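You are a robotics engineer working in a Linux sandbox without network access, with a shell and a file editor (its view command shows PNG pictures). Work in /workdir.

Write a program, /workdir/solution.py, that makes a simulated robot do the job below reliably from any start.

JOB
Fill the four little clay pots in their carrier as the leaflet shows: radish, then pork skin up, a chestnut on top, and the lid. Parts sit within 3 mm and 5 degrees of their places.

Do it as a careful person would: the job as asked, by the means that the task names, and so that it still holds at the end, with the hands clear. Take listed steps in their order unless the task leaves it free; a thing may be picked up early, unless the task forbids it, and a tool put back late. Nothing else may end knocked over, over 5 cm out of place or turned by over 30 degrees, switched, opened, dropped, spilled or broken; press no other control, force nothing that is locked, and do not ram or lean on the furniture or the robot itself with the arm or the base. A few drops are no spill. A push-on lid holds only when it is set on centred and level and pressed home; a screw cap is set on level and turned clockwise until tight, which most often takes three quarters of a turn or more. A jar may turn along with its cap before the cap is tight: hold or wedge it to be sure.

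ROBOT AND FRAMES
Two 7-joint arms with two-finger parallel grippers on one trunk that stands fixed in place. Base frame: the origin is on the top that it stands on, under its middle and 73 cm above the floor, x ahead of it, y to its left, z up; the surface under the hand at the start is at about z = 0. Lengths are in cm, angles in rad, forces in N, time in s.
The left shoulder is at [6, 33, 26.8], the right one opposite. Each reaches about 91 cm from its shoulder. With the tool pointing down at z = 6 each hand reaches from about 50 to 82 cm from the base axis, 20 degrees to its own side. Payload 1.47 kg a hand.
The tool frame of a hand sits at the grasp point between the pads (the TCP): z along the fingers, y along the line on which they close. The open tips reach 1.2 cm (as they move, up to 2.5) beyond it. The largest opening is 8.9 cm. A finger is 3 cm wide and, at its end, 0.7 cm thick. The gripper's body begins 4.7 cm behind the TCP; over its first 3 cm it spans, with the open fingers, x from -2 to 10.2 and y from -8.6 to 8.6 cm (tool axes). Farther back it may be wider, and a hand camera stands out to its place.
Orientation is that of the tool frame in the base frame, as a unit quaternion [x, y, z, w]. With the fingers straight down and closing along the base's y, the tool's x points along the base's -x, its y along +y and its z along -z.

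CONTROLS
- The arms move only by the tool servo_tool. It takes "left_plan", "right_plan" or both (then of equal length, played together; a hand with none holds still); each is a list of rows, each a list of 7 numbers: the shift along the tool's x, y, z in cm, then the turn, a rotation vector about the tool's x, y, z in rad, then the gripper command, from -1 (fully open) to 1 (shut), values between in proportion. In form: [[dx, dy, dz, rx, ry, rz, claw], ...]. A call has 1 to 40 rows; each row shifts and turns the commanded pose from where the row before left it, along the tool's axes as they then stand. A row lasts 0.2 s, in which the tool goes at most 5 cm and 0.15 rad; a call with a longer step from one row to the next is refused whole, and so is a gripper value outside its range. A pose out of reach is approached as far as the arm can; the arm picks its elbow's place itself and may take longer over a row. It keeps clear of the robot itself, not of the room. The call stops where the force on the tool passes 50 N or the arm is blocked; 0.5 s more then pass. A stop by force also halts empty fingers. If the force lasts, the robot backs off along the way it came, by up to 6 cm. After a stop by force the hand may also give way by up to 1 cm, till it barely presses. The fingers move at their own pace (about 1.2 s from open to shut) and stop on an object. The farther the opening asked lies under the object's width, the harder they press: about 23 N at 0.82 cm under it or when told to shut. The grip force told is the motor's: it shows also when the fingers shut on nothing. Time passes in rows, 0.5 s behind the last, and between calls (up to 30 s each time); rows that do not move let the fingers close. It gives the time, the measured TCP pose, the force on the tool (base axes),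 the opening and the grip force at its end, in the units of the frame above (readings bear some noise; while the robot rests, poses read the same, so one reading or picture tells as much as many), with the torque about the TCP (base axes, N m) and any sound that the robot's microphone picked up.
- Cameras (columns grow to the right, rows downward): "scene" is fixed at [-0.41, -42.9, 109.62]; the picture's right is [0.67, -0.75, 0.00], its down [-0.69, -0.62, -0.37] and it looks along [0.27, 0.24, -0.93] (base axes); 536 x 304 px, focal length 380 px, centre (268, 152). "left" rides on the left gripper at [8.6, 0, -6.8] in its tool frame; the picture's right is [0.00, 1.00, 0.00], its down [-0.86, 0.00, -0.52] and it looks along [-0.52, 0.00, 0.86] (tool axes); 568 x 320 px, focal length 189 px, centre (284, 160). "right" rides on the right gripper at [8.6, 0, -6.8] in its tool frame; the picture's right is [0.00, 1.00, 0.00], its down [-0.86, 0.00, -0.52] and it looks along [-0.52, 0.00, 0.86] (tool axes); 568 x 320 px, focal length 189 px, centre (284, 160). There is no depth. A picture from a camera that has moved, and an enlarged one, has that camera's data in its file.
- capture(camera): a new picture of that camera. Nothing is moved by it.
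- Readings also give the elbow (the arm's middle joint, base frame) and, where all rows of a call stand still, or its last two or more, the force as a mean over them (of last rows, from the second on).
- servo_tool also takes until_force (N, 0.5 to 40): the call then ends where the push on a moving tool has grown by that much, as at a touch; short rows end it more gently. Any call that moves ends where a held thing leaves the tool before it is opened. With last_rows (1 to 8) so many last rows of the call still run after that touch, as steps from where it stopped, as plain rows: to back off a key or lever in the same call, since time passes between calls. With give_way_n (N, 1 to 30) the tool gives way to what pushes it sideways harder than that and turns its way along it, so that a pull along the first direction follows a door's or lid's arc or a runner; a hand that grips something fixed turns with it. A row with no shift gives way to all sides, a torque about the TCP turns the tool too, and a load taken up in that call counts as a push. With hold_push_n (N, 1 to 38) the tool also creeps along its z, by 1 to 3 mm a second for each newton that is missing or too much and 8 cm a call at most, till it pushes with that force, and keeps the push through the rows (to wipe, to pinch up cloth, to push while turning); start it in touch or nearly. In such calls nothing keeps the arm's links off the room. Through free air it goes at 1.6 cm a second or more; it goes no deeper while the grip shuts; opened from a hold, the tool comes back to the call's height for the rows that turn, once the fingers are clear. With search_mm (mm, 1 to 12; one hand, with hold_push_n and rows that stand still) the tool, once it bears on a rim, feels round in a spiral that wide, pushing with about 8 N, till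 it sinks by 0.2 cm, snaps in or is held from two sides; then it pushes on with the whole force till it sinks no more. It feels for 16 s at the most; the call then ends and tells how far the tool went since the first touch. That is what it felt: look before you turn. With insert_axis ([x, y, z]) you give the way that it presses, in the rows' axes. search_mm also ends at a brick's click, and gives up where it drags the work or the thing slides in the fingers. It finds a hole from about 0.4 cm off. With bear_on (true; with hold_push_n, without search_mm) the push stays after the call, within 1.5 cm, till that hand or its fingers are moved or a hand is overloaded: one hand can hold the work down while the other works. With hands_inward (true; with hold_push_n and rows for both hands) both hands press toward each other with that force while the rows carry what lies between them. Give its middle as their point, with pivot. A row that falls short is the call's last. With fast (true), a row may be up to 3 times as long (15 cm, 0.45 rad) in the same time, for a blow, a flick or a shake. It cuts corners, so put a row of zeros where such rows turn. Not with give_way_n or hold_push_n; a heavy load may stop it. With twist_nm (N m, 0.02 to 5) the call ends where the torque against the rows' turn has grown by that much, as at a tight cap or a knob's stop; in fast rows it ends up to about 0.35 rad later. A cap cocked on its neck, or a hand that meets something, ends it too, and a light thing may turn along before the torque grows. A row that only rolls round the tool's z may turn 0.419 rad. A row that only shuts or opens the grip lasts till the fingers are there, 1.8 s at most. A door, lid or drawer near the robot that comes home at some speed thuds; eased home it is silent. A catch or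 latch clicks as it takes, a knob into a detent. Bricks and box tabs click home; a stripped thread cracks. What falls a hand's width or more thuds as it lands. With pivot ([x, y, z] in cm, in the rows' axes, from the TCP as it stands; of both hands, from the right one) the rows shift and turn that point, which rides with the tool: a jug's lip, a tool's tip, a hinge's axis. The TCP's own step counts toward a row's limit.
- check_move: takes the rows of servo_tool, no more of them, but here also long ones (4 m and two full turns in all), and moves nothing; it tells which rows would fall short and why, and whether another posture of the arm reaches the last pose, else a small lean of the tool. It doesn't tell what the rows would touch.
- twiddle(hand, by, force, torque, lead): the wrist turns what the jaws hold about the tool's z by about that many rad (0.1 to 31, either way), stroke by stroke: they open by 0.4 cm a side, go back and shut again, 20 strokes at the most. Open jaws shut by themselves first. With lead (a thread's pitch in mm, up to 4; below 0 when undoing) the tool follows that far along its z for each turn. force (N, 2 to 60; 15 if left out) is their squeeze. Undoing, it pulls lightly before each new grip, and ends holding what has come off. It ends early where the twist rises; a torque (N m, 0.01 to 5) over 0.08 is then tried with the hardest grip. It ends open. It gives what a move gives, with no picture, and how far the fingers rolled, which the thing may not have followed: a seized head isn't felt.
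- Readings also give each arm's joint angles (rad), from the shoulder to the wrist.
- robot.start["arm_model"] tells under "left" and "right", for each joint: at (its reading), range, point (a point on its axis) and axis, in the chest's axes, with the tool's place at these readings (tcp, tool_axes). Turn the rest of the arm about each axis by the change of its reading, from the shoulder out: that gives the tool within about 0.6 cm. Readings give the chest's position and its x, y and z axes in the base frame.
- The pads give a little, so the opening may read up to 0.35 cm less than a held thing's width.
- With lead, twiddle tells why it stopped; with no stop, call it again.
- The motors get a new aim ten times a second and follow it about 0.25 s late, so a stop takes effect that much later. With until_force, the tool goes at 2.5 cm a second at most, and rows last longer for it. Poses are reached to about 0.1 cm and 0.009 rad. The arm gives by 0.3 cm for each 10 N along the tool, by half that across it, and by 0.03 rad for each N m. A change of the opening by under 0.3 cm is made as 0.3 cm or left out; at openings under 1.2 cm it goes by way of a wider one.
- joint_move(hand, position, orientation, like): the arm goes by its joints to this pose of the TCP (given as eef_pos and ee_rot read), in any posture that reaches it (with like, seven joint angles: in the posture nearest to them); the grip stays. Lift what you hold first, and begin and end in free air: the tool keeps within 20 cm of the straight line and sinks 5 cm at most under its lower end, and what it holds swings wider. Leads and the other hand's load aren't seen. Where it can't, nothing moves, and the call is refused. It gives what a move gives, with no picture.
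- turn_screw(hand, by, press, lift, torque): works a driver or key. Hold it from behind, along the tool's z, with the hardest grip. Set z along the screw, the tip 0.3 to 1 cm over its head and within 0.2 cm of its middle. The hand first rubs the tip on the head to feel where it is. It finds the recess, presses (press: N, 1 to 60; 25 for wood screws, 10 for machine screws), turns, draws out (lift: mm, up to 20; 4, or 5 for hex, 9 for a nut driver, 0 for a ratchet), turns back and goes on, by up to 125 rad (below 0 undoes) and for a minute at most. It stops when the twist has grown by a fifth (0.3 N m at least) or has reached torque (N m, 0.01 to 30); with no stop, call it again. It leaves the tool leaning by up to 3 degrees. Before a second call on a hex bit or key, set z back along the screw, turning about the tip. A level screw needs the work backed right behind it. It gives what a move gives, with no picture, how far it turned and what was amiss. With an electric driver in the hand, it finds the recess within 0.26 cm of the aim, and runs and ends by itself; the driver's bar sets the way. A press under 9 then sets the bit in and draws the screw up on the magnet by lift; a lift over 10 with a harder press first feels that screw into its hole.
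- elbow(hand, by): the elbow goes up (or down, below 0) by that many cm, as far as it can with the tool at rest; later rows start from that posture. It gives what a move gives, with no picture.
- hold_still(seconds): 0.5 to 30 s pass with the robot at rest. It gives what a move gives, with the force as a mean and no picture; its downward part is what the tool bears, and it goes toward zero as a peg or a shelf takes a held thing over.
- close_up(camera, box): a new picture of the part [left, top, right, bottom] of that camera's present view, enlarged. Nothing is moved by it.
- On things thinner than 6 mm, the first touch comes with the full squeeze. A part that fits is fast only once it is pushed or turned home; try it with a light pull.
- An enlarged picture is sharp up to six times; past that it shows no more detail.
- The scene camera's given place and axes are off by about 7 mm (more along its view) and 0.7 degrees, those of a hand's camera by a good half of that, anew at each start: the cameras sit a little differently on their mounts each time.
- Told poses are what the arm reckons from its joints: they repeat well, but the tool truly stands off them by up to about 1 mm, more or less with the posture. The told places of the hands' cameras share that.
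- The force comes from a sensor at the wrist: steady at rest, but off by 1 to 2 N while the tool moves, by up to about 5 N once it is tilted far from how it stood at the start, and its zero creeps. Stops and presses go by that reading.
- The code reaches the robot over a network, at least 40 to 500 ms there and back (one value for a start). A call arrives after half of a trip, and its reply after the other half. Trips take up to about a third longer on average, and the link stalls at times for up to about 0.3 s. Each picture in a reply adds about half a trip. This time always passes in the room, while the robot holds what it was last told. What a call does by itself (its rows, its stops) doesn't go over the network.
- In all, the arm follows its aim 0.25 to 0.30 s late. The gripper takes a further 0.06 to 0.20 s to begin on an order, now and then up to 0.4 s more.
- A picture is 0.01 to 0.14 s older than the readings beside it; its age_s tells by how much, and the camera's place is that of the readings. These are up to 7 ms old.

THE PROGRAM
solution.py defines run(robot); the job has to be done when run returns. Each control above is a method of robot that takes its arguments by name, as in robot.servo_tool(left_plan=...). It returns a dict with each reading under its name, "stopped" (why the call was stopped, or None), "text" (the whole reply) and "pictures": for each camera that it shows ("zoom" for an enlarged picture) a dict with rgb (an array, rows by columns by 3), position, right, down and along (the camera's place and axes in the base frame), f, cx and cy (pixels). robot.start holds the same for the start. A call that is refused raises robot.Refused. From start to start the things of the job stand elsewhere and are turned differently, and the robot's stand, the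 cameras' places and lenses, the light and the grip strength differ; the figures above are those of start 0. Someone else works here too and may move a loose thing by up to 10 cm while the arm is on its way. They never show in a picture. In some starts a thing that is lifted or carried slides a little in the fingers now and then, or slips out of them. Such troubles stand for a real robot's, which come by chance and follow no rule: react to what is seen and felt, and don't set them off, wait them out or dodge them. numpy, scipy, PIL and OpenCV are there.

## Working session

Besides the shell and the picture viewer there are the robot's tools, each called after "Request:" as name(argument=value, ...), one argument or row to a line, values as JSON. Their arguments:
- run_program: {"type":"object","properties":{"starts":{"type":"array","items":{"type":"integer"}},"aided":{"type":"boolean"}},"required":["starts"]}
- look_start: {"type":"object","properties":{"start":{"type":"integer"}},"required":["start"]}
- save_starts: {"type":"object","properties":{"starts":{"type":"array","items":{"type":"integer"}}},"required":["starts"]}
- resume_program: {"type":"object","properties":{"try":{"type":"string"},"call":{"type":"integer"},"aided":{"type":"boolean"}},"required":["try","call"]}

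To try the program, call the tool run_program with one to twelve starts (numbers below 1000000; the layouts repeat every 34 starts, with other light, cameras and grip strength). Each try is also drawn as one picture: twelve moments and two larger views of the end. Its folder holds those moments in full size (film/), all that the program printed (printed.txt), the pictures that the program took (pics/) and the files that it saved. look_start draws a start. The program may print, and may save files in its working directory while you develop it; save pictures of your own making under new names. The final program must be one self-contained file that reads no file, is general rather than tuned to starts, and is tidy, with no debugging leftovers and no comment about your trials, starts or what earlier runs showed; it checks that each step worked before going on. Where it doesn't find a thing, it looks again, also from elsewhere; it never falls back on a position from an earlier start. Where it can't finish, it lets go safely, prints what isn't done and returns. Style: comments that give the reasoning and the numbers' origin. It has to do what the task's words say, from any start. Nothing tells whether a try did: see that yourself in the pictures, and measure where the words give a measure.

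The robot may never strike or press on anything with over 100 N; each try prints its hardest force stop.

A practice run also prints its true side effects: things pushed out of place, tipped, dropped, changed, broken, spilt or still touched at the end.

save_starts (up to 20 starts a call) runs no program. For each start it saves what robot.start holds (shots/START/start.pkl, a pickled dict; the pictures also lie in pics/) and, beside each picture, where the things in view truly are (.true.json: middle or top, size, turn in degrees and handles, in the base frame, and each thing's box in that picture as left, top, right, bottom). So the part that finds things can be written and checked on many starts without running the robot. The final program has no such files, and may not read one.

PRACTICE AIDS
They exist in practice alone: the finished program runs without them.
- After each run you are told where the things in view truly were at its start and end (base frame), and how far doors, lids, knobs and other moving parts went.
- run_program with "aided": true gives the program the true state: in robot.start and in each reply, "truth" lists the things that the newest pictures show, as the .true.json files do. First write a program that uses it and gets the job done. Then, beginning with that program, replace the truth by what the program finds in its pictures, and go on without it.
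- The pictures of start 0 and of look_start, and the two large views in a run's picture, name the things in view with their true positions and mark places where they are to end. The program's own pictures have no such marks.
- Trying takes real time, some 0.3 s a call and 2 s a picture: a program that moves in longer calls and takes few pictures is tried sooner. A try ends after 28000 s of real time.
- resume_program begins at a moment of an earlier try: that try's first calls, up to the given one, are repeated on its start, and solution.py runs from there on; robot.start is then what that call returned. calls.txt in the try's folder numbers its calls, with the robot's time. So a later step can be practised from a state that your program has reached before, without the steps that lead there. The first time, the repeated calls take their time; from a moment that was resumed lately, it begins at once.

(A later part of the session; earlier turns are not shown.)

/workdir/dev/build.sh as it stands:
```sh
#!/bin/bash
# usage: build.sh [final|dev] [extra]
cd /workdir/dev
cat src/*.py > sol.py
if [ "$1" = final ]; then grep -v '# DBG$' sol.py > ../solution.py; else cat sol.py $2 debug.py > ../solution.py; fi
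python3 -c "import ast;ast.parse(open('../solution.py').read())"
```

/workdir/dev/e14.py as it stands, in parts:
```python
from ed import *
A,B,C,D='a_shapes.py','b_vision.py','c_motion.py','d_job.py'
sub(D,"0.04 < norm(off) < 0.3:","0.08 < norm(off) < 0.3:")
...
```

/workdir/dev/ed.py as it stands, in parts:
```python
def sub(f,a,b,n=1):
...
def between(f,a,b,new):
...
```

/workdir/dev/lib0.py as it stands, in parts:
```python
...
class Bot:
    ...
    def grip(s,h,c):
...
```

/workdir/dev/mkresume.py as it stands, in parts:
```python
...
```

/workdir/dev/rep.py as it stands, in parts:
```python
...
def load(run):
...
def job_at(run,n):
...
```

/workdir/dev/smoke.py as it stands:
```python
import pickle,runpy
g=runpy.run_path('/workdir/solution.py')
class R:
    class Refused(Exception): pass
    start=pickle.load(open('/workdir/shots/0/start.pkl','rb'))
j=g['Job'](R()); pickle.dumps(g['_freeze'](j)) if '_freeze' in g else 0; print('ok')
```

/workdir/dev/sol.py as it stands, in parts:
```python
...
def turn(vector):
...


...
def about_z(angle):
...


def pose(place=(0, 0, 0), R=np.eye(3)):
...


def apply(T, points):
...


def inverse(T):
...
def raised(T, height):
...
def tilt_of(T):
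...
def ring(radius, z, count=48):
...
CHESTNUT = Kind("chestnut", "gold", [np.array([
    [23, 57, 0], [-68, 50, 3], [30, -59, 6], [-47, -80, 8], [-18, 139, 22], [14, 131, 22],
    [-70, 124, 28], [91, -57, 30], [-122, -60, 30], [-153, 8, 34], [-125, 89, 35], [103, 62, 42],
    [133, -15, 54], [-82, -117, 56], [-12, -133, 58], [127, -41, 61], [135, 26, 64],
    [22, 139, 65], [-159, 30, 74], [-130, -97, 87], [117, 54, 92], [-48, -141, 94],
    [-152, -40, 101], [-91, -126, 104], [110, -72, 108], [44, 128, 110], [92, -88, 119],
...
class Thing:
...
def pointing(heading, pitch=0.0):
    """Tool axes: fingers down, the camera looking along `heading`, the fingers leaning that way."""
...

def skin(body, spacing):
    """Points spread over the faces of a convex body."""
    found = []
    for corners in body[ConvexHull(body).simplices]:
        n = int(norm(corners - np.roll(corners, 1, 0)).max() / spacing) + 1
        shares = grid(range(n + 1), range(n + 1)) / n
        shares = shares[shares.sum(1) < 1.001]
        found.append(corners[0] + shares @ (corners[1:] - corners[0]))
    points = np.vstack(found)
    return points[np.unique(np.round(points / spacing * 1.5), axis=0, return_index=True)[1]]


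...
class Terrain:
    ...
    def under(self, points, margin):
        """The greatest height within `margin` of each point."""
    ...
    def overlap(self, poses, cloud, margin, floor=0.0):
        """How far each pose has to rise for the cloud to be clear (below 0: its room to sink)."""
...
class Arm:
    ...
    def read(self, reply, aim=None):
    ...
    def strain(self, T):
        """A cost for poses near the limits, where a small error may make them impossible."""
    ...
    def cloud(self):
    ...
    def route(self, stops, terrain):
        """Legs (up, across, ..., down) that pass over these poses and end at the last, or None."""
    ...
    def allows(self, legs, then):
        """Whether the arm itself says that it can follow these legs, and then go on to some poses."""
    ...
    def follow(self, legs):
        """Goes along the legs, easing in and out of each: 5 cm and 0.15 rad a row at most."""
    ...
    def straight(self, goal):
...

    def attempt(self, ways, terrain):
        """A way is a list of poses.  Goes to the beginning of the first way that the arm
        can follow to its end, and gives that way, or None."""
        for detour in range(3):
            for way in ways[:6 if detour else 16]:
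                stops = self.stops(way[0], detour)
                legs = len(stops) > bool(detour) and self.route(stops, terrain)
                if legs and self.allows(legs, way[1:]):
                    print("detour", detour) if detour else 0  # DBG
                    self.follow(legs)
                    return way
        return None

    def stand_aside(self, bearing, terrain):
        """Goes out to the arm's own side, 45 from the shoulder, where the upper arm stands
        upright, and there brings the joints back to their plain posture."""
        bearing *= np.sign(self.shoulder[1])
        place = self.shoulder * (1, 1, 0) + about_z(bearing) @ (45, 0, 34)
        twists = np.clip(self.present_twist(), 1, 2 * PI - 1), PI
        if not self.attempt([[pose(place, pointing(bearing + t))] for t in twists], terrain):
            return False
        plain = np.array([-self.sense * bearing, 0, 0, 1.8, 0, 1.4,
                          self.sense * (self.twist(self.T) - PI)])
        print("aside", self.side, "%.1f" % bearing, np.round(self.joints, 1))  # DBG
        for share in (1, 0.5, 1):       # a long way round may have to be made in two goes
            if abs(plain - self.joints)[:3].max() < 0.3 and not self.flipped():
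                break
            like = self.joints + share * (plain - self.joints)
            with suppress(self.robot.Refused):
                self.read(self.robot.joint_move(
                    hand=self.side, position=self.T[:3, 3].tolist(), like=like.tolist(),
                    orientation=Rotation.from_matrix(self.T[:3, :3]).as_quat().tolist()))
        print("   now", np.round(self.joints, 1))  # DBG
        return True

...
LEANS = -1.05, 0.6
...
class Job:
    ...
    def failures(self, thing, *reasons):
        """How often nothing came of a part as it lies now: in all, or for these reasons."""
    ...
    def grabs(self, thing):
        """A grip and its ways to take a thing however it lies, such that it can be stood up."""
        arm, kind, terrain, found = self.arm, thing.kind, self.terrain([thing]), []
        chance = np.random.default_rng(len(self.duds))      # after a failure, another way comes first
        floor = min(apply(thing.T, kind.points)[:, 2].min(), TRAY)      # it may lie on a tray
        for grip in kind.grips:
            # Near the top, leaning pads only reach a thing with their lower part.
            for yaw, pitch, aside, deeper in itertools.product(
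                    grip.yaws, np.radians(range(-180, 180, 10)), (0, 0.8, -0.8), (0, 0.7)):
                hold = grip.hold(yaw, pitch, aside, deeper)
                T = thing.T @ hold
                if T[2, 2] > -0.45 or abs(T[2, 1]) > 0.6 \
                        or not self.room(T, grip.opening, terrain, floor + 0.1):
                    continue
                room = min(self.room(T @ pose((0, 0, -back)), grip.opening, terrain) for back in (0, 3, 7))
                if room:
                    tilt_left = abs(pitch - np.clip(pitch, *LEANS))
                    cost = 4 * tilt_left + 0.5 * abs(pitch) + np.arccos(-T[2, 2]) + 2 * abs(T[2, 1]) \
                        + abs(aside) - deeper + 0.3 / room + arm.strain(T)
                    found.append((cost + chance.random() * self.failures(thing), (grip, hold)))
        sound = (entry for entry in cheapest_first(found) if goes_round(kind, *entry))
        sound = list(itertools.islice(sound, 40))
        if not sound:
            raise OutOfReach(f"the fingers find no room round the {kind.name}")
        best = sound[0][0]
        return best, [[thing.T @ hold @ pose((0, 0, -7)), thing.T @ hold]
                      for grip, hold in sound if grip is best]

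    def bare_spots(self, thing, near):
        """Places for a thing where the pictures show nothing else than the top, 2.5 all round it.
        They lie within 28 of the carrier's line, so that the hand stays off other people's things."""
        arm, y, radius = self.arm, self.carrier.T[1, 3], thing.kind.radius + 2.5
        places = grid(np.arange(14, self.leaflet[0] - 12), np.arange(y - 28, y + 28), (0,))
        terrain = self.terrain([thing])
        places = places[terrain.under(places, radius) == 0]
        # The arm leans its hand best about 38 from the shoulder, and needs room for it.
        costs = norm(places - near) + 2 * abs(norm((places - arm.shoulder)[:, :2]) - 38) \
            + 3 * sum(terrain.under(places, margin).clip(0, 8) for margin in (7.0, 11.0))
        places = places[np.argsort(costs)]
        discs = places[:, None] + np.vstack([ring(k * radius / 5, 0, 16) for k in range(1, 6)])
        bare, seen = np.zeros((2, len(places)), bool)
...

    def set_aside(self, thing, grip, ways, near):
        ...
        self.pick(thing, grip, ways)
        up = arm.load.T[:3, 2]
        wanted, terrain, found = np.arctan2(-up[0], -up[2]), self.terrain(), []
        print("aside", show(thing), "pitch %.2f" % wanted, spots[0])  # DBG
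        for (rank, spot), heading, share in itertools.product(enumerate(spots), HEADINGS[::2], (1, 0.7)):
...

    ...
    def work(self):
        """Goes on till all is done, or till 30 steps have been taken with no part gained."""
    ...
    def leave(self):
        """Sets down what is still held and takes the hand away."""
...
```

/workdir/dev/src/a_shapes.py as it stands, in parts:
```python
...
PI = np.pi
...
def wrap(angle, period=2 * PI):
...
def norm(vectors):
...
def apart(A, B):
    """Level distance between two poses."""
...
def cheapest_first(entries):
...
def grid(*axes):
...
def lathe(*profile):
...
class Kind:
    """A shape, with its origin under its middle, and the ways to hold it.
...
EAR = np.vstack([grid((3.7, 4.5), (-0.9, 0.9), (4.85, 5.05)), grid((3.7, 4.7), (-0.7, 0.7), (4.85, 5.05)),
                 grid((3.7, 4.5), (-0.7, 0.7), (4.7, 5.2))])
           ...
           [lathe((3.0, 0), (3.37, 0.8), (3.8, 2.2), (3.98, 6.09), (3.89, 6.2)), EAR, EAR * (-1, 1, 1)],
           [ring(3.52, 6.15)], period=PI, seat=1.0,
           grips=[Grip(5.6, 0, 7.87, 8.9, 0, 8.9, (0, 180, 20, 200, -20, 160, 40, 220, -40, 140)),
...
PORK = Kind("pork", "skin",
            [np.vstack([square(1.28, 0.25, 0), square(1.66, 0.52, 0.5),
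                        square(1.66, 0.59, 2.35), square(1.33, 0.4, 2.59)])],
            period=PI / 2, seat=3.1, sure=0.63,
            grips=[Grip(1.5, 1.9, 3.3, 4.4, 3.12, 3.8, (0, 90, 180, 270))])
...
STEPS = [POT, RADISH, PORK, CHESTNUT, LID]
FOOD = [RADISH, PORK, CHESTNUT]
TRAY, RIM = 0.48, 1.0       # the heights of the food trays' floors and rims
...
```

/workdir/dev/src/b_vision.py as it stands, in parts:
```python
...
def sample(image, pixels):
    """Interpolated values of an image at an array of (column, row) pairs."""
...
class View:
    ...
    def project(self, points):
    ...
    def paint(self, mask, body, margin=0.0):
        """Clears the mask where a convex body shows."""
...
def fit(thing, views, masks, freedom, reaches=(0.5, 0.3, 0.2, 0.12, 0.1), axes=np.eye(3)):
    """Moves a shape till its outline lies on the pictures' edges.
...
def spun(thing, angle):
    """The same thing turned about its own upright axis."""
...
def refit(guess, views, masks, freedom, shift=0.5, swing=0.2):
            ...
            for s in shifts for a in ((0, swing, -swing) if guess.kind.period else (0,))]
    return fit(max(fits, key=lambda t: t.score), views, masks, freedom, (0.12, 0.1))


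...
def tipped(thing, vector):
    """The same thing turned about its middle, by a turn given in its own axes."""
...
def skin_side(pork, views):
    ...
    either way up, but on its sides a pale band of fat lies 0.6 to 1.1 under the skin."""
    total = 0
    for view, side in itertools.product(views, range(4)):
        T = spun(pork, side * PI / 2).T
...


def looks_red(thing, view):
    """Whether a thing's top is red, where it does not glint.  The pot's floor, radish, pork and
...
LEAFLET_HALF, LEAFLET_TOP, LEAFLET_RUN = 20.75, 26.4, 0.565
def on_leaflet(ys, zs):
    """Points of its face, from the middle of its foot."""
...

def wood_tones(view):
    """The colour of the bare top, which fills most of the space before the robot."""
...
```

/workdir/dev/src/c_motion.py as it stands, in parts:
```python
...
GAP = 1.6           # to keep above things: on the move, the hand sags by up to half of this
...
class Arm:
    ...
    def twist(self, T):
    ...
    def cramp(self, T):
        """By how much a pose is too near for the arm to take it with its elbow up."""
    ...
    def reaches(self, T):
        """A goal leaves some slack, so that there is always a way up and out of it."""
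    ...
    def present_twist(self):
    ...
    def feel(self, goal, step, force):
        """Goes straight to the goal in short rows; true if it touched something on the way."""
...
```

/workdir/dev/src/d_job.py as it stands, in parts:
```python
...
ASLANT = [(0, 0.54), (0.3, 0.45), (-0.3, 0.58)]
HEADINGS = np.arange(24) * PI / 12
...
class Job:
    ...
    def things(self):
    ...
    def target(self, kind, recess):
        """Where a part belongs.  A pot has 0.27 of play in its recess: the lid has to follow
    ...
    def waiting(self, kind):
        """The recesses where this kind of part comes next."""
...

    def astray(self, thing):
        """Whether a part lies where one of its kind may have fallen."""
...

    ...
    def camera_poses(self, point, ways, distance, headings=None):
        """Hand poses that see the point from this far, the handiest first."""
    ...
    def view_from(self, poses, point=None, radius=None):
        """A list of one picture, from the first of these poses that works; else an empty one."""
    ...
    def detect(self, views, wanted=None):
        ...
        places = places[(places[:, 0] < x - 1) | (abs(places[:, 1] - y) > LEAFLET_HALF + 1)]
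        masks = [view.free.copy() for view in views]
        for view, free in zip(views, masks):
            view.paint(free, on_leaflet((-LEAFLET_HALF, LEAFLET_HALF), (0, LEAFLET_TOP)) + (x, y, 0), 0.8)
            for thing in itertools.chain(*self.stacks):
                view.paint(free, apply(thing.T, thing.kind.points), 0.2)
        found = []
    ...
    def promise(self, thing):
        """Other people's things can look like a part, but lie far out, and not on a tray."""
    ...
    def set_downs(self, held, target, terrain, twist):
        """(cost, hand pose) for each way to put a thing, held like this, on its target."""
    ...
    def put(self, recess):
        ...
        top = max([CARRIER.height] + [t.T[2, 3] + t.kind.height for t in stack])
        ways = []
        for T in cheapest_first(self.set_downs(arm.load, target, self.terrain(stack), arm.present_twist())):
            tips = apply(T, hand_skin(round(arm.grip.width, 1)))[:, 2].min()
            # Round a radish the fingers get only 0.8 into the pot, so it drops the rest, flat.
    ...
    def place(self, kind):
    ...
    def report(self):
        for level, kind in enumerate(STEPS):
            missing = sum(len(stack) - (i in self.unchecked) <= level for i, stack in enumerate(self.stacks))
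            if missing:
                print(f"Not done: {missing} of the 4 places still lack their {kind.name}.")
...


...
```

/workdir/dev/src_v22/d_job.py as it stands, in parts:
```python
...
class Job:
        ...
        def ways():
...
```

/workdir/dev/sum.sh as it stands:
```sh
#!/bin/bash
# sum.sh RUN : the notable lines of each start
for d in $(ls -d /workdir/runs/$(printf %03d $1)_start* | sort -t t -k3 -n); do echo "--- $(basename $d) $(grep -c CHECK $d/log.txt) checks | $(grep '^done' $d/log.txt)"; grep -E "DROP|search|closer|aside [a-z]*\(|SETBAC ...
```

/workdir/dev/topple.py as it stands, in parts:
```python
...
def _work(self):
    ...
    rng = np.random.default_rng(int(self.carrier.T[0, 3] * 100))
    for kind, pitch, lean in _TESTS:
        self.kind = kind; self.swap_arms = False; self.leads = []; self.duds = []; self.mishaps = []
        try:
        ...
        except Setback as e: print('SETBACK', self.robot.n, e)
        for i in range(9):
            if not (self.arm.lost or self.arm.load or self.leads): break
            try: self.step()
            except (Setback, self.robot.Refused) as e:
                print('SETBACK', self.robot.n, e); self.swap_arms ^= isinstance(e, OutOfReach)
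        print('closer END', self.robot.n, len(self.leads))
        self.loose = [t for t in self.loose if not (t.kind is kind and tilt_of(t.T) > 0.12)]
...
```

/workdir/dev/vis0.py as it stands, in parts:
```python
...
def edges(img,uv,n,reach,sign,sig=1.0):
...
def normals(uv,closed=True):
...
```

```bash
cd /workdir/dev; cat > e15.py <<'EOF'
from ed import *
A,B,C,D='a_shapes.py','b_vision.py','c_motion.py','d_job.py'
between(C,'''    def attempt(self, ways, terrain):''','''    def stand_aside''','''    def work_free(self, terrain):
        """An arm that is folded up against itself cannot even rise: it takes a step aside.
        False if there is no need of that, or no such step."""
        if self.allows([], [raised(self.aim, 5)]):
            return False
        for step in np.vstack([ring(8, 4, 8), ring(8, 0.5, 8)]):
            line = np.array([pose(share * step) @ self.aim for share in (0.3, 0.6, 1)])
            if terrain.overlap(line, self.cloud(), 0.6).max() < 0 \\
                    and self.allows([], [line[-1], raised(line[-1], 5)]):
                self.straight(line[-1])
                return True
        return False

    def attempt(self, ways, terrain, first_try=True):
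        """A way is a list of poses.  Goes to the beginning of the first way that the arm
        can follow to its end, and gives that way, or None."""
        for detour in range(3):
            for way in ways[:6 if detour else 16]:
                stops = self.stops(way[0], detour)
                legs = len(stops) > bool(detour) and self.route(stops, terrain)
                if legs and self.allows(legs, way[1:]):
                    print("detour", detour) if detour else 0  # DBG
                    self.follow(legs)
                    return way
        if ways and first_try and self.work_free(terrain):
            print("FREED")  # DBG
            return self.attempt(ways, terrain, False)
        return None

''')
between(D,'''        for grip in kind.grips:
            # Near the top''','''        sound = (entry''','''        for grip in kind.grips:
            frame, yaws = thing.T, grip.yaws
            if kind is CHESTNUT:    # nearly a ball: the jaws may close on it along any level line
                frame, yaws = pose(thing.middle - (0, 0, 0.8)), range(0, 360, 15)
            # Near the top, leaning pads only reach a thing with their lower part.
            for yaw, pitch, aside, deeper in itertools.product(
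                    yaws, np.radians(range(-180, 180, 10)), (0, 0.8, -0.8), (0, 0.7)):
                T = frame @ grip.hold(yaw, pitch, aside, deeper)
                if T[2, 2] > -0.45 or abs(T[2, 1]) > 0.6 \\
                        or not self.room(T, grip.opening, terrain, floor + 0.1):
                    continue
                room = min(self.room(T @ pose((0, 0, -back)), grip.opening, terrain) for back in (0, 3, 7))
                if room:
                    hold = inverse(thing.T) @ T
                    lean = upright_lean(inverse(hold))
                    tilt_left = tilt_of(pointing(0, np.clip(lean, *LEANS)) @ hold[:3, :3].T)
                    cost = 4 * tilt_left + 0.5 * abs(lean) + np.arccos(-T[2, 2]) + 2 * abs(T[2, 1]) \\
                        + abs(aside) - deeper + 0.3 / room + arm.strain(T)
                    found.append((cost + chance.random() * self.failures(thing), (grip, hold)))
''')
sub(C,'''def skin(body''','''def upright_lean(held):
    """The hand's pitch at which a thing with this pose in the tool frame is most nearly upright."""
    return np.arctan2(-held[0, 2], -held[2, 2])


def skin(body''')
sub(D,'''        up = arm.load.T[:3, 2]
        wanted, terrain, found = np.arctan2(-up[0], -up[2]), self.terrain(), []
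''','''        wanted, terrain, found = upright_lean(arm.load.T), self.terrain(), []
''')
sub(D,'''        # The arm leans its hand best about 38 from the shoulder, and needs room for it.
''','''        # The arm leans its hand best about 38 from the shoulder, and needs room for it.
        # What rolls in among the robot's feet may be out of its reach.
''')
sub(D,'''            + 3 * sum(terrain.under(places, margin).clip(0, 8) for margin in (7.0, 11.0))
''','''            + 3 * sum(terrain.under(places, margin).clip(0, 8) for margin in (7.0, 11.0)) \\
            + 3 * np.maximum(26 - places[:, 0], 0)
''')
EOF
PYTHONPATH=. python3 e15.py; cat src/*.py > sol.py; python3 - <<'EOF'
from rep import *
import time
S=pickle.load(open('/workdir/runs/045_start38/states.pkl','rb')); print(sorted(S)[:14])
j=job_at('45.38',100)
for yaw in (0,1,2,4):
    th=Thing(CHESTNUT,pose((32,-34,1.85),about_z(yaw)@turn((np.radians(157)*np.cos(yaw*2),np.radians(157)*np.sin(yaw*2),0)))); th.T[2,3]-=apply(th.T,CHESTNUT.points)[:,2].min()
    t0=time.time(); g,w=j.grabs(th)
    for a,T in w[:3]:
        h=inverse(T)@th.T; l=upright_lean(h); print('%.2f tilt left %.0f lean %.0f'%(l,np.degrees(tilt_of(pointing(0,np.clip(l,*LEANS))@h[:3,:3])),np.degrees(np.arccos(-T[2,2]))),np.round(apply(h,CHESTNUT.middle),1),'%.1fs'%(time.time()-t0))
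EOF
```

```text
[0, 16, 40, 97, 99, 139, 183, 222, 266, 290, 318, 363, 421, 423]
-2.05 tilt left 58 lean 40 [0.9 0.  2. ] 0.6s
-2.40 tilt left 78 lean 20 [ 0. -0.  2.] 0.6s
-2.44 tilt left 80 lean 20 [0. 0. 2.] 0.6s
-2.22 tilt left 67 lean 30 [ 0.9 -0.   2. ] 0.5s
-2.12 tilt left 62 lean 40 [ 0.9 -0.   2. ] 0.5s
-2.24 tilt left 69 lean 30 [ 0.8 -0.   2. ] 0.5s
-2.39 tilt left 77 lean 20 [ 0. -0.  2.] 0.6s
-2.40 tilt left 77 lean 20 [ 0. -0.  2.] 0.6s
-2.10 tilt left 61 lean 40 [0.9 0.  2. ] 0.6s
-2.10 tilt left 61 lean 40 [ 0.9 -0.   2. ] 0.5s
-2.22 tilt left 67 lean 30 [0.8 0.  2. ] 0.5s
-2.23 tilt left 68 lean 30 [0.8 0.  2. ] 0.5s
```

```bash
cd /workdir/dev; python3 - <<'EOF'
s=open('topple.py').read()
s=s.replace("    for kind, pitch, lean in _TESTS:\n","    for i in range(9):\n        if not self.leads: break\n        try: self.step()\n        except Setback as e: print('SETBACK', self.robot.n, e)\n    for kind, pitch, lean in _TESTS:\n")
s+='''
_TESTS=[(CHESTNUT,0.3,1.4)]*4
def experiment(job):
    job.work(); job.leave()
'''
open('exp_nut2.py','w').write(s)
EOF
python3 mkresume.py 45.38 99 exp_nut2.py; python3 smoke.py
```

```text
resume 045_start38 at call 99
ok
```

Request:
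resume_program(
  try="045_start38",
  call=99,
  aided=true,
)

```text
start 38: the program ran to its end; ended at 826 s after 382 calls; force stops 0; side effects: none; picture: runs/047_start38/film.png
truly, at the start (base frame, cm): bamboo carrier middle [31.1, -9.8, 1.0], turned -89.0 degrees; little clay pot middle [21.9, 8.0, 3.1], turned -12.0 degrees; radish round middle [48.0, 23.3, 1.3], turned -90.0 degrees; braised pork square middle [48.6, -10.3, 1.8], turned -90.0 degrees; glazed chestnut middle [28.6, -54.5, 1.4], turned -89.0 degrees; little clay lid middle [17.9, -32.8, 1.9], turned -84.0 degrees; little clay pot middle [21.0, 19.7, 3.1], turned -100.0 degrees; radish round middle [48.0, 16.1, 1.3], turned -90.0 degrees; braised pork square middle [48.2, -16.9, 1.8], turned -100.0 degrees; glazed chestnut middle [34.6, -54.5, 1.4], turned -39.0 degrees; little clay lid middle [29.1, -42.0, 1.9], turned -94.0 degrees; little clay pot middle [35.0, 13.8, 3.1], turned -6.0 degrees; radish round middle [48.0, 8.9, 1.3], turned -90.0 degrees; braised pork square middle [47.7, -23.5, 1.8], turned -92.0 degrees; glazed chestnut middle [40.5, -54.3, 1.4], turned 11.0 degrees; little clay lid middle [34.9, -26.7, 1.9], turned -83.0 degrees
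truly, at the end (base frame, cm): bamboo carrier middle [31.1, -9.8, 1.0], turned -89.0 degrees; radish round middle [48.0, 23.3, 1.3], turned -90.0 degrees; braised pork square middle [48.6, -10.3, 1.8], turned -90.0 degrees; glazed chestnut middle [28.2, -32.8, 0.9], turned -7.0 degrees; little clay lid middle [17.9, -32.8, 1.9], turned -84.0 degrees; radish round middle [48.0, 16.1, 1.3], turned -90.0 degrees; braised pork square middle [48.2, -16.9, 1.8], turned -100.0 degrees; glazed chestnut middle [16.5, -21.2, 0.9], turned 159.0 degrees; little clay lid middle [29.1, -42.0, 1.9], turned -94.0 degrees; little clay pot middle [35.0, 13.8, 3.1], turned -6.0 degrees; radish round middle [48.0, 8.9, 1.3], turned -90.0 degrees; braised pork square middle [47.7, -23.5, 1.8], turned -92.0 degrees; glazed chestnut middle [14.3, -14.7, 0.9], turned 94.0 degrees; little clay lid middle [34.9, -26.7, 1.9], turned -83.0 degrees; little clay pot middle [34.8, 27.6, 3.1], turned 145.0 degrees; radish round middle [48.0, 1.7, 1.3], turned -90.0 degrees
   now [-2.  -0.1 -0.2  1.8 -0.   1.4 -1.7] | real 770 s
```

```bash
cd /workdir/dev; ./sum.sh 47 70 | grep -v "^search\|^closer chest\|slip" | cut -c1-120
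```

```text
--- 047_start38 1 checks | 
closer truth ([32.0, -34.1, 0.9], 13.0, 157) [ 32.  -34.1   0.9]
aside chestnut(32.09,-33.66,1.85|-42 t154 s0.82) pitch -2.00 [ 36.         -34.75251595   0.        ]
closer truth ([14.3, -14.7, 0.9], 94.0, 6) [ 14.2 -14.6   1. ]
DROP chestnut 0.3 1.4 184 [ 36.  -34.8   5.3]
closer truth ([36.4, -36.6, 1.0], -32.0, 158) [ 36.4 -36.7   1. ]
aside chestnut(36.07,-36.69,2.02|-141 t164 s0.78) pitch -2.17 [ 36.         -34.75251595   0.        ]
closer truth ([28.2, -32.8, 0.9], -7.0, 6) [ 28.2 -32.8   0.9]
closer END 252 0
closer truth ([35.7, -53.6, 1.4], -11.0, 6) [ 35.8 -53.6   1.5]
closer END 303 0
DROP chestnut 0.3 1.4 323 [ 36.  -34.7   6.2]
closer truth ([34.7, -33.0, 0.9], 79.0, 157) [ 34.7 -32.8   1. ]
aside chestnut(34.34,-32.56,1.90|27 t154 s0.84) pitch -2.16 [ 36.         -34.75251595   0.        ]
closer truth ([16.5, -21.2, 0.9], 159.0, 6) [ 16.4 -21.2   0.9]
closer END 388 0
DROP chestnut 0.3 1.4 409 [16.1 -3.7  6.4]
closer truth ([14.3, -14.7, 0.9], 94.0, 6) [16.4 -6.5  1. ]
aside chestnut(16.59,-6.03,1.87|-53 t154 s0.80) pitch -2.31 [ 36.         -34.75251595   0.        ]
closer truth ([28.2, -32.8, 0.9], -7.0, 6) [ 35.4 -32.8   1. ]
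closer END 475 0
```

```bash
cd /workdir/dev; ./build.sh final; wc ../solution.py; awk 'length>100' ../solution.py | wc -l; python3 -m pyflakes ../solution.py 2>&1 | head; python3 -m pycodestyle --version; python3 -m black --version; for f in src/*.py; do grep -vn '# DBG$' $f | awk -v f=$(basename $f .py | cut -c1) '{i=index($0,":"); if(length($0)-i>100) print f":"$0}'; done
```

```text
  2123  13083 104669 ../solution.py
42
python3.13: No module named pyflakes
a:164:EAR = np.vstack([grid((3.7, 4.5), (-0.9, 0.9), (4.85, 5.05)), grid((3.7, 4.7), (-0.7, 0.7), (4.85, 5.05)),
a:167:           [lathe((3.0, 0), (3.37, 0.8), (3.8, 2.2), (3.98, 6.09), (3.89, 6.2)), EAR, EAR * (-1, 1, 1)],
b:268:    fits = [fit(spun(Thing(guess.kind, pose(s) @ guess.T), a), views, masks, freedom, (0.3, 0.2, 0.12))
b:308:        bands = apply(T, grid((1.68,), (-0.8, -0.4, 0, 0.4, 0.8), (1.65, 1.85, 2.05, 1.0, 0.8, 0.6)))
b:362:        noise = shake * random.normal(size=(len(poses), 6)) * (np.arange(len(poses)) % 20 > 0)[:, None]
b:380:        return sorted(fits, key=lambda t: t.score * min(t.extent, 40 * len(views)), reverse=True)[:keep]
b:386:        best += [tipped(t, v) for t in best for v in np.vstack([np.eye(3)[:2], -np.eye(3)[:2]]) * PI / 2]
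b:421:            marks.append((points[ok], normals[ok], (pixels + offsets[:, None] * normals)[ok], scale))
b:472:    """White paper along its foot, and none before it, beside it or in its three darkest drawings."""
b:480:    return [(on_leaflet(across, (0.6, 1.0)), paper, 1), (on_leaflet(across, range(2, 24, 3)), paper, 2),
b:481:            (grid((-0.9, -1.6), across, (0,)), paper, -1), (on_leaflet(beside, (1, 2.5)), paper, -1),
c:181:        offsets = (twist, self.twist(goal)) + wrap(np.arctan2(wrists[:, 1], wrists[:, 0]) - bearings)
c:280:        """Whether the arm itself says that it can follow these legs, and then go on to some poses."""
c:282:        poses = [leg[i] for leg in legs for i in np.unique(np.linspace(0, len(leg) - 1, 9).astype(int))[1:]]
c:323:                piece = [leg[i] @ pose(s * shifts[i], turn(s * turns[i])) for i, s in zip(k, at - k)]
d:119:                if arm.reaches(T) and not arm.cramp(T) and terrain.overlap(T, cloud, 1.4, RIM) < -GAP:
d:205:            poses = self.camera_poses(np.array([x + 20, y + aside, 0]), [(0.5, 0.25), (0.3, 0.3)], 42,
d:225:            view.paint(free, on_leaflet((-LEAFLET_HALF, LEAFLET_HALF), (0, LEAFLET_TOP)) + (x, y, 0), 0.8)
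d:241:            if kind is wanted and any(m.kind is kind for m in self.mishaps):    # it may be on its side
d:311:            views += self.view_from(self.camera_poses(np.array([30, y, 0]), [(-0.2, 0.4)], 42, (0.1, 0.5)))
d:328:            poses = self.camera_poses(point, [(0, angle)], distance, heading + np.array([0, 0.5, -0.5]))
d:354:        return min(found, key=lambda t: (self.failures(t), apart(t.T, self.carrier.T)), default=None)
d:396:        genuine = thing.score > kind.sure + 0.05 * unlikely and colour > 0.55 and thing.T[2, 3] > -0.22
d:398:            if self.promise(guess) > 1.05 or self.astray(guess) and not self.failures(guess, Mistaken):
d:433:            target, at_target = self.target(kind, recess), self.terrain([thing] + self.stacks[recess])
d:434:        chance = np.random.default_rng(len(self.duds))      # after a failure, another way comes first
d:444:                    + abs(pitch) * (14 if kind in FOOD else 6) + chance.random() * self.failures(thing)
d:446:                    ways = self.set_downs(Thing(kind, inverse(hold)), target, at_target, arm.twist(T))
d:454:                    cost -= 3 * np.mean([sample(v.colours["tray"], v.project(corners)) for v in views])
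d:511:        for T in cheapest_first(self.set_downs(arm.load, target, self.terrain(stack), arm.present_twist())):
d:526:        touched = arm.feel(raised(end, 0.1), 0.25, 3) if kind in FOOD else arm.feel(raised(end, -0.5), 0.12, 3)
d:538:        if not touched and 0.08 < norm(off) < 0.3:      # the arm stops up to 1.5 mm aside of its aim
d:593:            views += self.view_from(self.camera_poses(point, ASLANT, distance, headings), point, radius)
d:630:        chance = np.random.default_rng(len(self.duds))      # after a failure, another way comes first
d:643:                room = min(self.room(T @ pose((0, 0, -back)), grip.opening, terrain) for back in (0, 3, 7))
d:648:                    cost = 4 * tilt_left + 0.5 * abs(lean) + np.arccos(-T[2, 2]) + 2 * abs(T[2, 1]) \
d:661:        They lie within 28 of the carrier's line, so that the hand stays off other people's things."""
d:694:        for (rank, spot), heading, share in itertools.product(enumerate(spots), HEADINGS[::2], (1, 0.7)):
d:759:            thing.score *= looks_red(thing, views[0]) == (kind is PORK)     # or it is what lies below
d:836:                print(f"A {kind.name} stays {shift:.2f} cm and {np.degrees(angle):.1f} degrees off.")
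d:859:        for recess in sorted(self.waiting(kind), key=lambda i: -apart(self.target(kind, i), thing.T)):
d:949:            missing = sum(len(stack) - (i in self.unchecked) <= level for i, stack in enumerate(self.stacks))
python3.13: No module named pycodestyle
python3.13: No module named black
```

```bash
cd /workdir/dev; cat > e16.py <<'EOF'
from ed import *
A,B,C,D='a_shapes.py','b_vision.py','c_motion.py','d_job.py'
between(A,'''EAR = np.vstack''','''           [ring(3.52''','''EAR = np.vstack([grid((3.7, 4.5), (-0.9, 0.9), (4.85, 5.05)),
                 grid((3.7, 4.7), (-0.7, 0.7), (4.85, 5.05)),
                 grid((3.7, 4.5), (-0.7, 0.7), (4.7, 5.2))])
POT = Kind("pot", "clay",
           [lathe((3.0, 0), (3.37, 0.8), (3.8, 2.2), (3.98, 6.09), (3.89, 6.2)),
            EAR, EAR * (-1, 1, 1)],
''')
between(B,'''    fits = [fit(spun(Thing(guess.kind, pose(s)''','''    return fit(max(fits''','''    starts = [spun(Thing(guess.kind, pose(s) @ guess.T), angle)
              for s in shifts for angle in ((0, swing, -swing) if guess.kind.period else (0,))]
    fits = [fit(start, views, masks, freedom, (0.3, 0.2, 0.12)) for start in starts]
''')
sub(B,'''    total = 0
    for view, side in itertools.product(views, range(4)):''','''    bands = grid((1.68,), (-0.8, -0.4, 0, 0.4, 0.8), (1.65, 1.85, 2.05, 1.0, 0.8, 0.6))
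    total = 0
    for view, side in itertools.product(views, range(4)):''')
sub(B,'''        bands = apply(T, grid((1.68,), (-0.8, -0.4, 0, 0.4, 0.8), (1.65, 1.85, 2.05, 1.0, 0.8, 0.6)))
        pixels = view.project(bands)
''','''        pixels = view.project(apply(T, bands))
''')
sub(B,'''        noise = shake * random.normal(size=(len(poses), 6)) * (np.arange(len(poses)) % 20 > 0)[:, None]
''','''        noise = shake * random.normal(size=(len(poses), 6))
        noise[::20] = 0
''')
sub(B,'''        return sorted(fits, key=lambda t: t.score * min(t.extent, 40 * len(views)), reverse=True)[:keep]
''','''        fits.sort(key=lambda t: t.score * min(t.extent, 40 * len(views)), reverse=True)
        return fits[:keep]
''')
sub(B,'''        best += [tipped(t, v) for t in best for v in np.vstack([np.eye(3)[:2], -np.eye(3)[:2]]) * PI / 2]
''','''        best += [tipped(t, v) for t in best for v in ring(PI / 2, 0, 4)]
''')
sub(B,'''            marks.append((points[ok], normals[ok], (pixels + offsets[:, None] * normals)[ok], scale))
''','''            edges = pixels + offsets[:, None] * normals
            marks.append((points[ok], normals[ok], edges[ok], scale))
''')
sub(B,'''    """White paper along its foot, and none before it, beside it or in its three darkest drawings."""''','''    """White paper along its foot; none before it, beside it or in its three darkest drawings."""''')
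between(B,'''    return [(on_leaflet(across, (0.6''','''def wood_tones''','''    return [(on_leaflet(across, (0.6, 1.0)), paper, 1),
            (on_leaflet(across, range(2, 24, 3)), paper, 2),
            (grid((-0.9, -1.6), across, (0,)), paper, -1),
            (on_leaflet(beside, (1, 2.5)), paper, -1),
            (np.vstack(drawings), paper, -1)]


''')
sub(C,'''        offsets = (twist, self.twist(goal)) + wrap(np.arctan2(wrists[:, 1], wrists[:, 0]) - bearings)
''','''        aside = wrap(np.arctan2(wrists[:, 1], wrists[:, 0]) - bearings)
        offsets = (twist, self.twist(goal)) + aside
''')
sub(C,'''        """Whether the arm itself says that it can follow these legs, and then go on to some poses."""''','''        """Whether the arm itself says that it can follow these legs, and go on to some poses."""''')
sub(C,'''        poses = [leg[i] for leg in legs for i in np.unique(np.linspace(0, len(leg) - 1, 9).astype(int))[1:]]
''','''        poses = [leg[i] for leg in legs
                 for i in np.unique(np.linspace(0, len(leg) - 1, 9).astype(int))[1:]]
''')
sub(C,'''                piece = [leg[i] @ pose(s * shifts[i], turn(s * turns[i])) for i, s in zip(k, at - k)]
''','''                piece = [leg[i] @ pose(s * shifts[i], turn(s * turns[i]))
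                         for i, s in zip(k, at - k)]
''')
sub(D,'''                if arm.reaches(T) and not arm.cramp(T) and terrain.overlap(T, cloud, 1.4, RIM) < -GAP:
''','''                if arm.reaches(T) and not arm.cramp(T) \\
                        and terrain.overlap(T, cloud, 1.4, RIM) < -GAP:
''')
sub(D,'''            poses = self.camera_poses(np.array([x + 20, y + aside, 0]), [(0.5, 0.25), (0.3, 0.3)], 42,
                                      (0.1, -0.2, 0.4))
''','''            point = np.array([x + 20, y + aside, 0])
            poses = self.camera_poses(point, [(0.5, 0.25), (0.3, 0.3)], 42, (0.1, -0.2, 0.4))
''')
sub(D,'''        masks = [view.free.copy() for view in views]
        for view, free in zip(views, masks):
            view.paint(free, on_leaflet((-LEAFLET_HALF, LEAFLET_HALF), (0, LEAFLET_TOP)) + (x, y, 0), 0.8)
''','''        masks = [view.free.copy() for view in views]
        leaflet = on_leaflet((-LEAFLET_HALF, LEAFLET_HALF), (0, LEAFLET_TOP)) + (x, y, 0)
        for view, free in zip(views, masks):
            view.paint(free, leaflet, 0.8)
''')
sub(D,'''            if kind is wanted and any(m.kind is kind for m in self.mishaps):    # it may be on its side
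''','''            if kind is wanted and any(m.kind is kind for m in self.mishaps):    # on its side, too
''')
sub(D,'''            views += self.view_from(self.camera_poses(np.array([30, y, 0]), [(-0.2, 0.4)], 42, (0.1, 0.5)))
''','''            poses = self.camera_poses(np.array([30, y, 0]), [(-0.2, 0.4)], 42, (0.1, 0.5))
            views += self.view_from(poses)
''')
sub(D,'''            poses = self.camera_poses(point, [(0, angle)], distance, heading + np.array([0, 0.5, -0.5]))
            views += self.view_from(poses, centre, 10)
''','''            headings = heading + np.array([0, 0.5, -0.5])
            poses = self.camera_poses(point, [(0, angle)], distance, headings)
            views += self.view_from(poses, centre, 10)
''')
sub(D,'''        return min(found, key=lambda t: (self.failures(t), apart(t.T, self.carrier.T)), default=None)
''','''        return min(found, default=None,
                   key=lambda t: (self.failures(t), apart(t.T, self.carrier.T)))
''')
sub(D,'''        genuine = thing.score > kind.sure + 0.05 * unlikely and colour > 0.55 and thing.T[2, 3] > -0.22
''','''        genuine = thing.score > kind.sure + 0.05 * unlikely and colour > 0.55 \\
            and thing.T[2, 3] > -0.22
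''')
sub(D,'''            if self.promise(guess) > 1.05 or self.astray(guess) and not self.failures(guess, Mistaken):
''','''            if self.promise(guess) > 1.05 \\
                    or self.astray(guess) and not self.failures(guess, Mistaken):
''')
sub(D,'''            target, at_target = self.target(kind, recess), self.terrain([thing] + self.stacks[recess])
        chance = np.random.default_rng(len(self.duds))      # after a failure, another way comes first
''','''            target = self.target(kind, recess)
            at_target = self.terrain([thing] + self.stacks[recess])
        whim = self.whim(thing)
''')
sub(D,'''(14 if kind in FOOD else 6) + chance.random() * self.failures(thing)
''','''(14 if kind in FOOD else 6) + whim()
''')
sub(D,'''                    ways = self.set_downs(Thing(kind, inverse(hold)), target, at_target, arm.twist(T))
''','''                    held = Thing(kind, inverse(hold))
                    ways = self.set_downs(held, target, at_target, arm.twist(T))
''')
sub(D,'''                    cost -= 3 * np.mean([sample(v.colours["tray"], v.project(corners)) for v in views])
''','''                    cost -= 3 * np.mean([sample(view.colours["tray"], view.project(corners))
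                                         for view in views])
''')
sub(D,'''    def astray(self''','''    def whim(self, thing):
        """A source of small random costs, so that after a failure another way comes first."""
        random, failures = np.random.default_rng(len(self.duds)), self.failures(thing)
        return lambda: failures * random.random()

    def astray(self''')
sub(D,'''        chance = np.random.default_rng(len(self.duds))      # after a failure, another way comes first
        floor''','''        whim = self.whim(thing)
        floor''')
sub(D,'''        ways = []
        for T in cheapest_first(self.set_downs(arm.load, target, self.terrain(stack), arm.present_twist())):
''','''        poses, ways = self.set_downs(arm.load, target, self.terrain(stack), arm.present_twist()), []
        for T in cheapest_first(poses):
''')
sub(D,'''        touched = arm.feel(raised(end, 0.1), 0.25, 3) if kind in FOOD else arm.feel(raised(end, -0.5), 0.12, 3)
''','''        height, step = (0.1, 0.25) if kind in FOOD else (-0.5, 0.12)
        touched = arm.feel(raised(end, height), step, 3)
''')
sub(D,'''0.08 < norm(off) < 0.3:      # the arm stops up to 1.5 mm aside of its aim''','''0.08 < norm(off) < 0.3:      # the arm may stop 0.15 beside its aim''')
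sub(D,'''            views += self.view_from(self.camera_poses(point, ASLANT, distance, headings), point, radius)
''','''            poses = self.camera_poses(point, ASLANT, distance, headings)
            views += self.view_from(poses, point, radius)
''')
sub(D,'''                room = min(self.room(T @ pose((0, 0, -back)), grip.opening, terrain) for back in (0, 3, 7))
''','''                room = min(self.room(T @ pose((0, 0, -back)), grip.opening, terrain)
                           for back in (0, 3, 7))
''')
sub(D,'''                    cost = 4 * tilt_left + 0.5 * abs(lean) + np.arccos(-T[2, 2]) + 2 * abs(T[2, 1]) \\
                        + abs(aside) - deeper + 0.3 / room + arm.strain(T)
                    found.append((cost + chance.random() * self.failures(thing), (grip, hold)))
''','''                    cost = 4 * tilt_left + 0.5 * abs(lean) + np.arccos(-T[2, 2]) \\
                        + 2 * abs(T[2, 1]) + abs(aside) - deeper + 0.3 / room + arm.strain(T)
                    found.append((cost + whim(), (grip, hold)))
''')
sub(D,'''        They lie within 28 of the carrier's line, so that the hand stays off other people's things."""''','''        They lie within 28 of the carrier's line, to keep the hand off other people's things."""''')
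sub(D,'''        for (rank, spot), heading, share in itertools.product(enumerate(spots), HEADINGS[::2], (1, 0.7)):
''','''        for (rank, spot), heading, share in itertools.product(
                enumerate(spots), HEADINGS[::2], (1, 0.7)):
''')
sub(D,'''            thing.score *= looks_red(thing, views[0]) == (kind is PORK)     # or it is what lies below
''','''            if looks_red(thing, views[0]) != (kind is PORK):    # then it is what lies below
                thing.score = 0
''')
sub(D,'''                print(f"A {kind.name} stays {shift:.2f} cm and {np.degrees(angle):.1f} degrees off.")
''','''                print(f"A {kind.name} stays {shift:.2f} cm and {angle:.3f} rad off its place.")
''')
sub(D,'''        for recess in sorted(self.waiting(kind), key=lambda i: -apart(self.target(kind, i), thing.T)):
''','''        recesses = sorted(self.waiting(kind), key=lambda i: -apart(self.target(kind, i), thing.T))
        for recess in recesses:
''')
sub(D,'''        for level, kind in enumerate(STEPS):
            missing = sum(len(stack) - (i in self.unchecked) <= level for i, stack in enumerate(self.stacks))
''','''        done = [len(stack) - (i in self.unchecked) for i, stack in enumerate(self.stacks)]
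        for level, kind in enumerate(STEPS):
            missing = sum(count <= level for count in done)
''')
EOF
PYTHONPATH=. python3 e16.py; ./build.sh final; awk 'length>100' ../solution.py; python3 - <<'EOF'
import ast,re
src=open('/workdir/solution.py').read(); t=ast.parse(src)
names=[n.name for n in ast.walk(t) if isinstance(n,(ast.FunctionDef,ast.ClassDef))]+[x.id for n in t.body if isinstance(n,ast.Assign) for g in n.targets for x in ast.walk(g) if isinstance(x,ast.Name)]+[a.asname or a.name for n in t.body if isinstance(n,(ast.Import,ast.ImportFrom)) for a in n.names]
print([n for n in names if len(re.findall(r'\b'+n+r'\b',src))<2])
# unused locals
for f in ast.walk(t):
    if isinstance(f,ast.FunctionDef):
        st={x.id for x in ast.walk(f) if isinstance(x,ast.Name) and isinstance(x.ctx,ast.Store)}|{a.arg for a in f.args.args}
        ld={x.id for x in ast.walk(f) if isinstance(x,ast.Name) and isinstance(x.ctx,ast.Load)}
        u=st-ld-{'_','self'}
        if u: print(f.name,u)
at={x.attr for x in ast.walk(t) if isinstance(x,ast.Attribute) and isinstance(x.ctx,ast.Store)}-{x.attr for x in ast.walk(t) if isinstance(x,ast.Attribute) and isinstance(x.ctx,ast.Load)}
print(at)
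EOF
./build.sh dev; python3 smoke.py
```

```text
['__post_init__']
set()
ok
```

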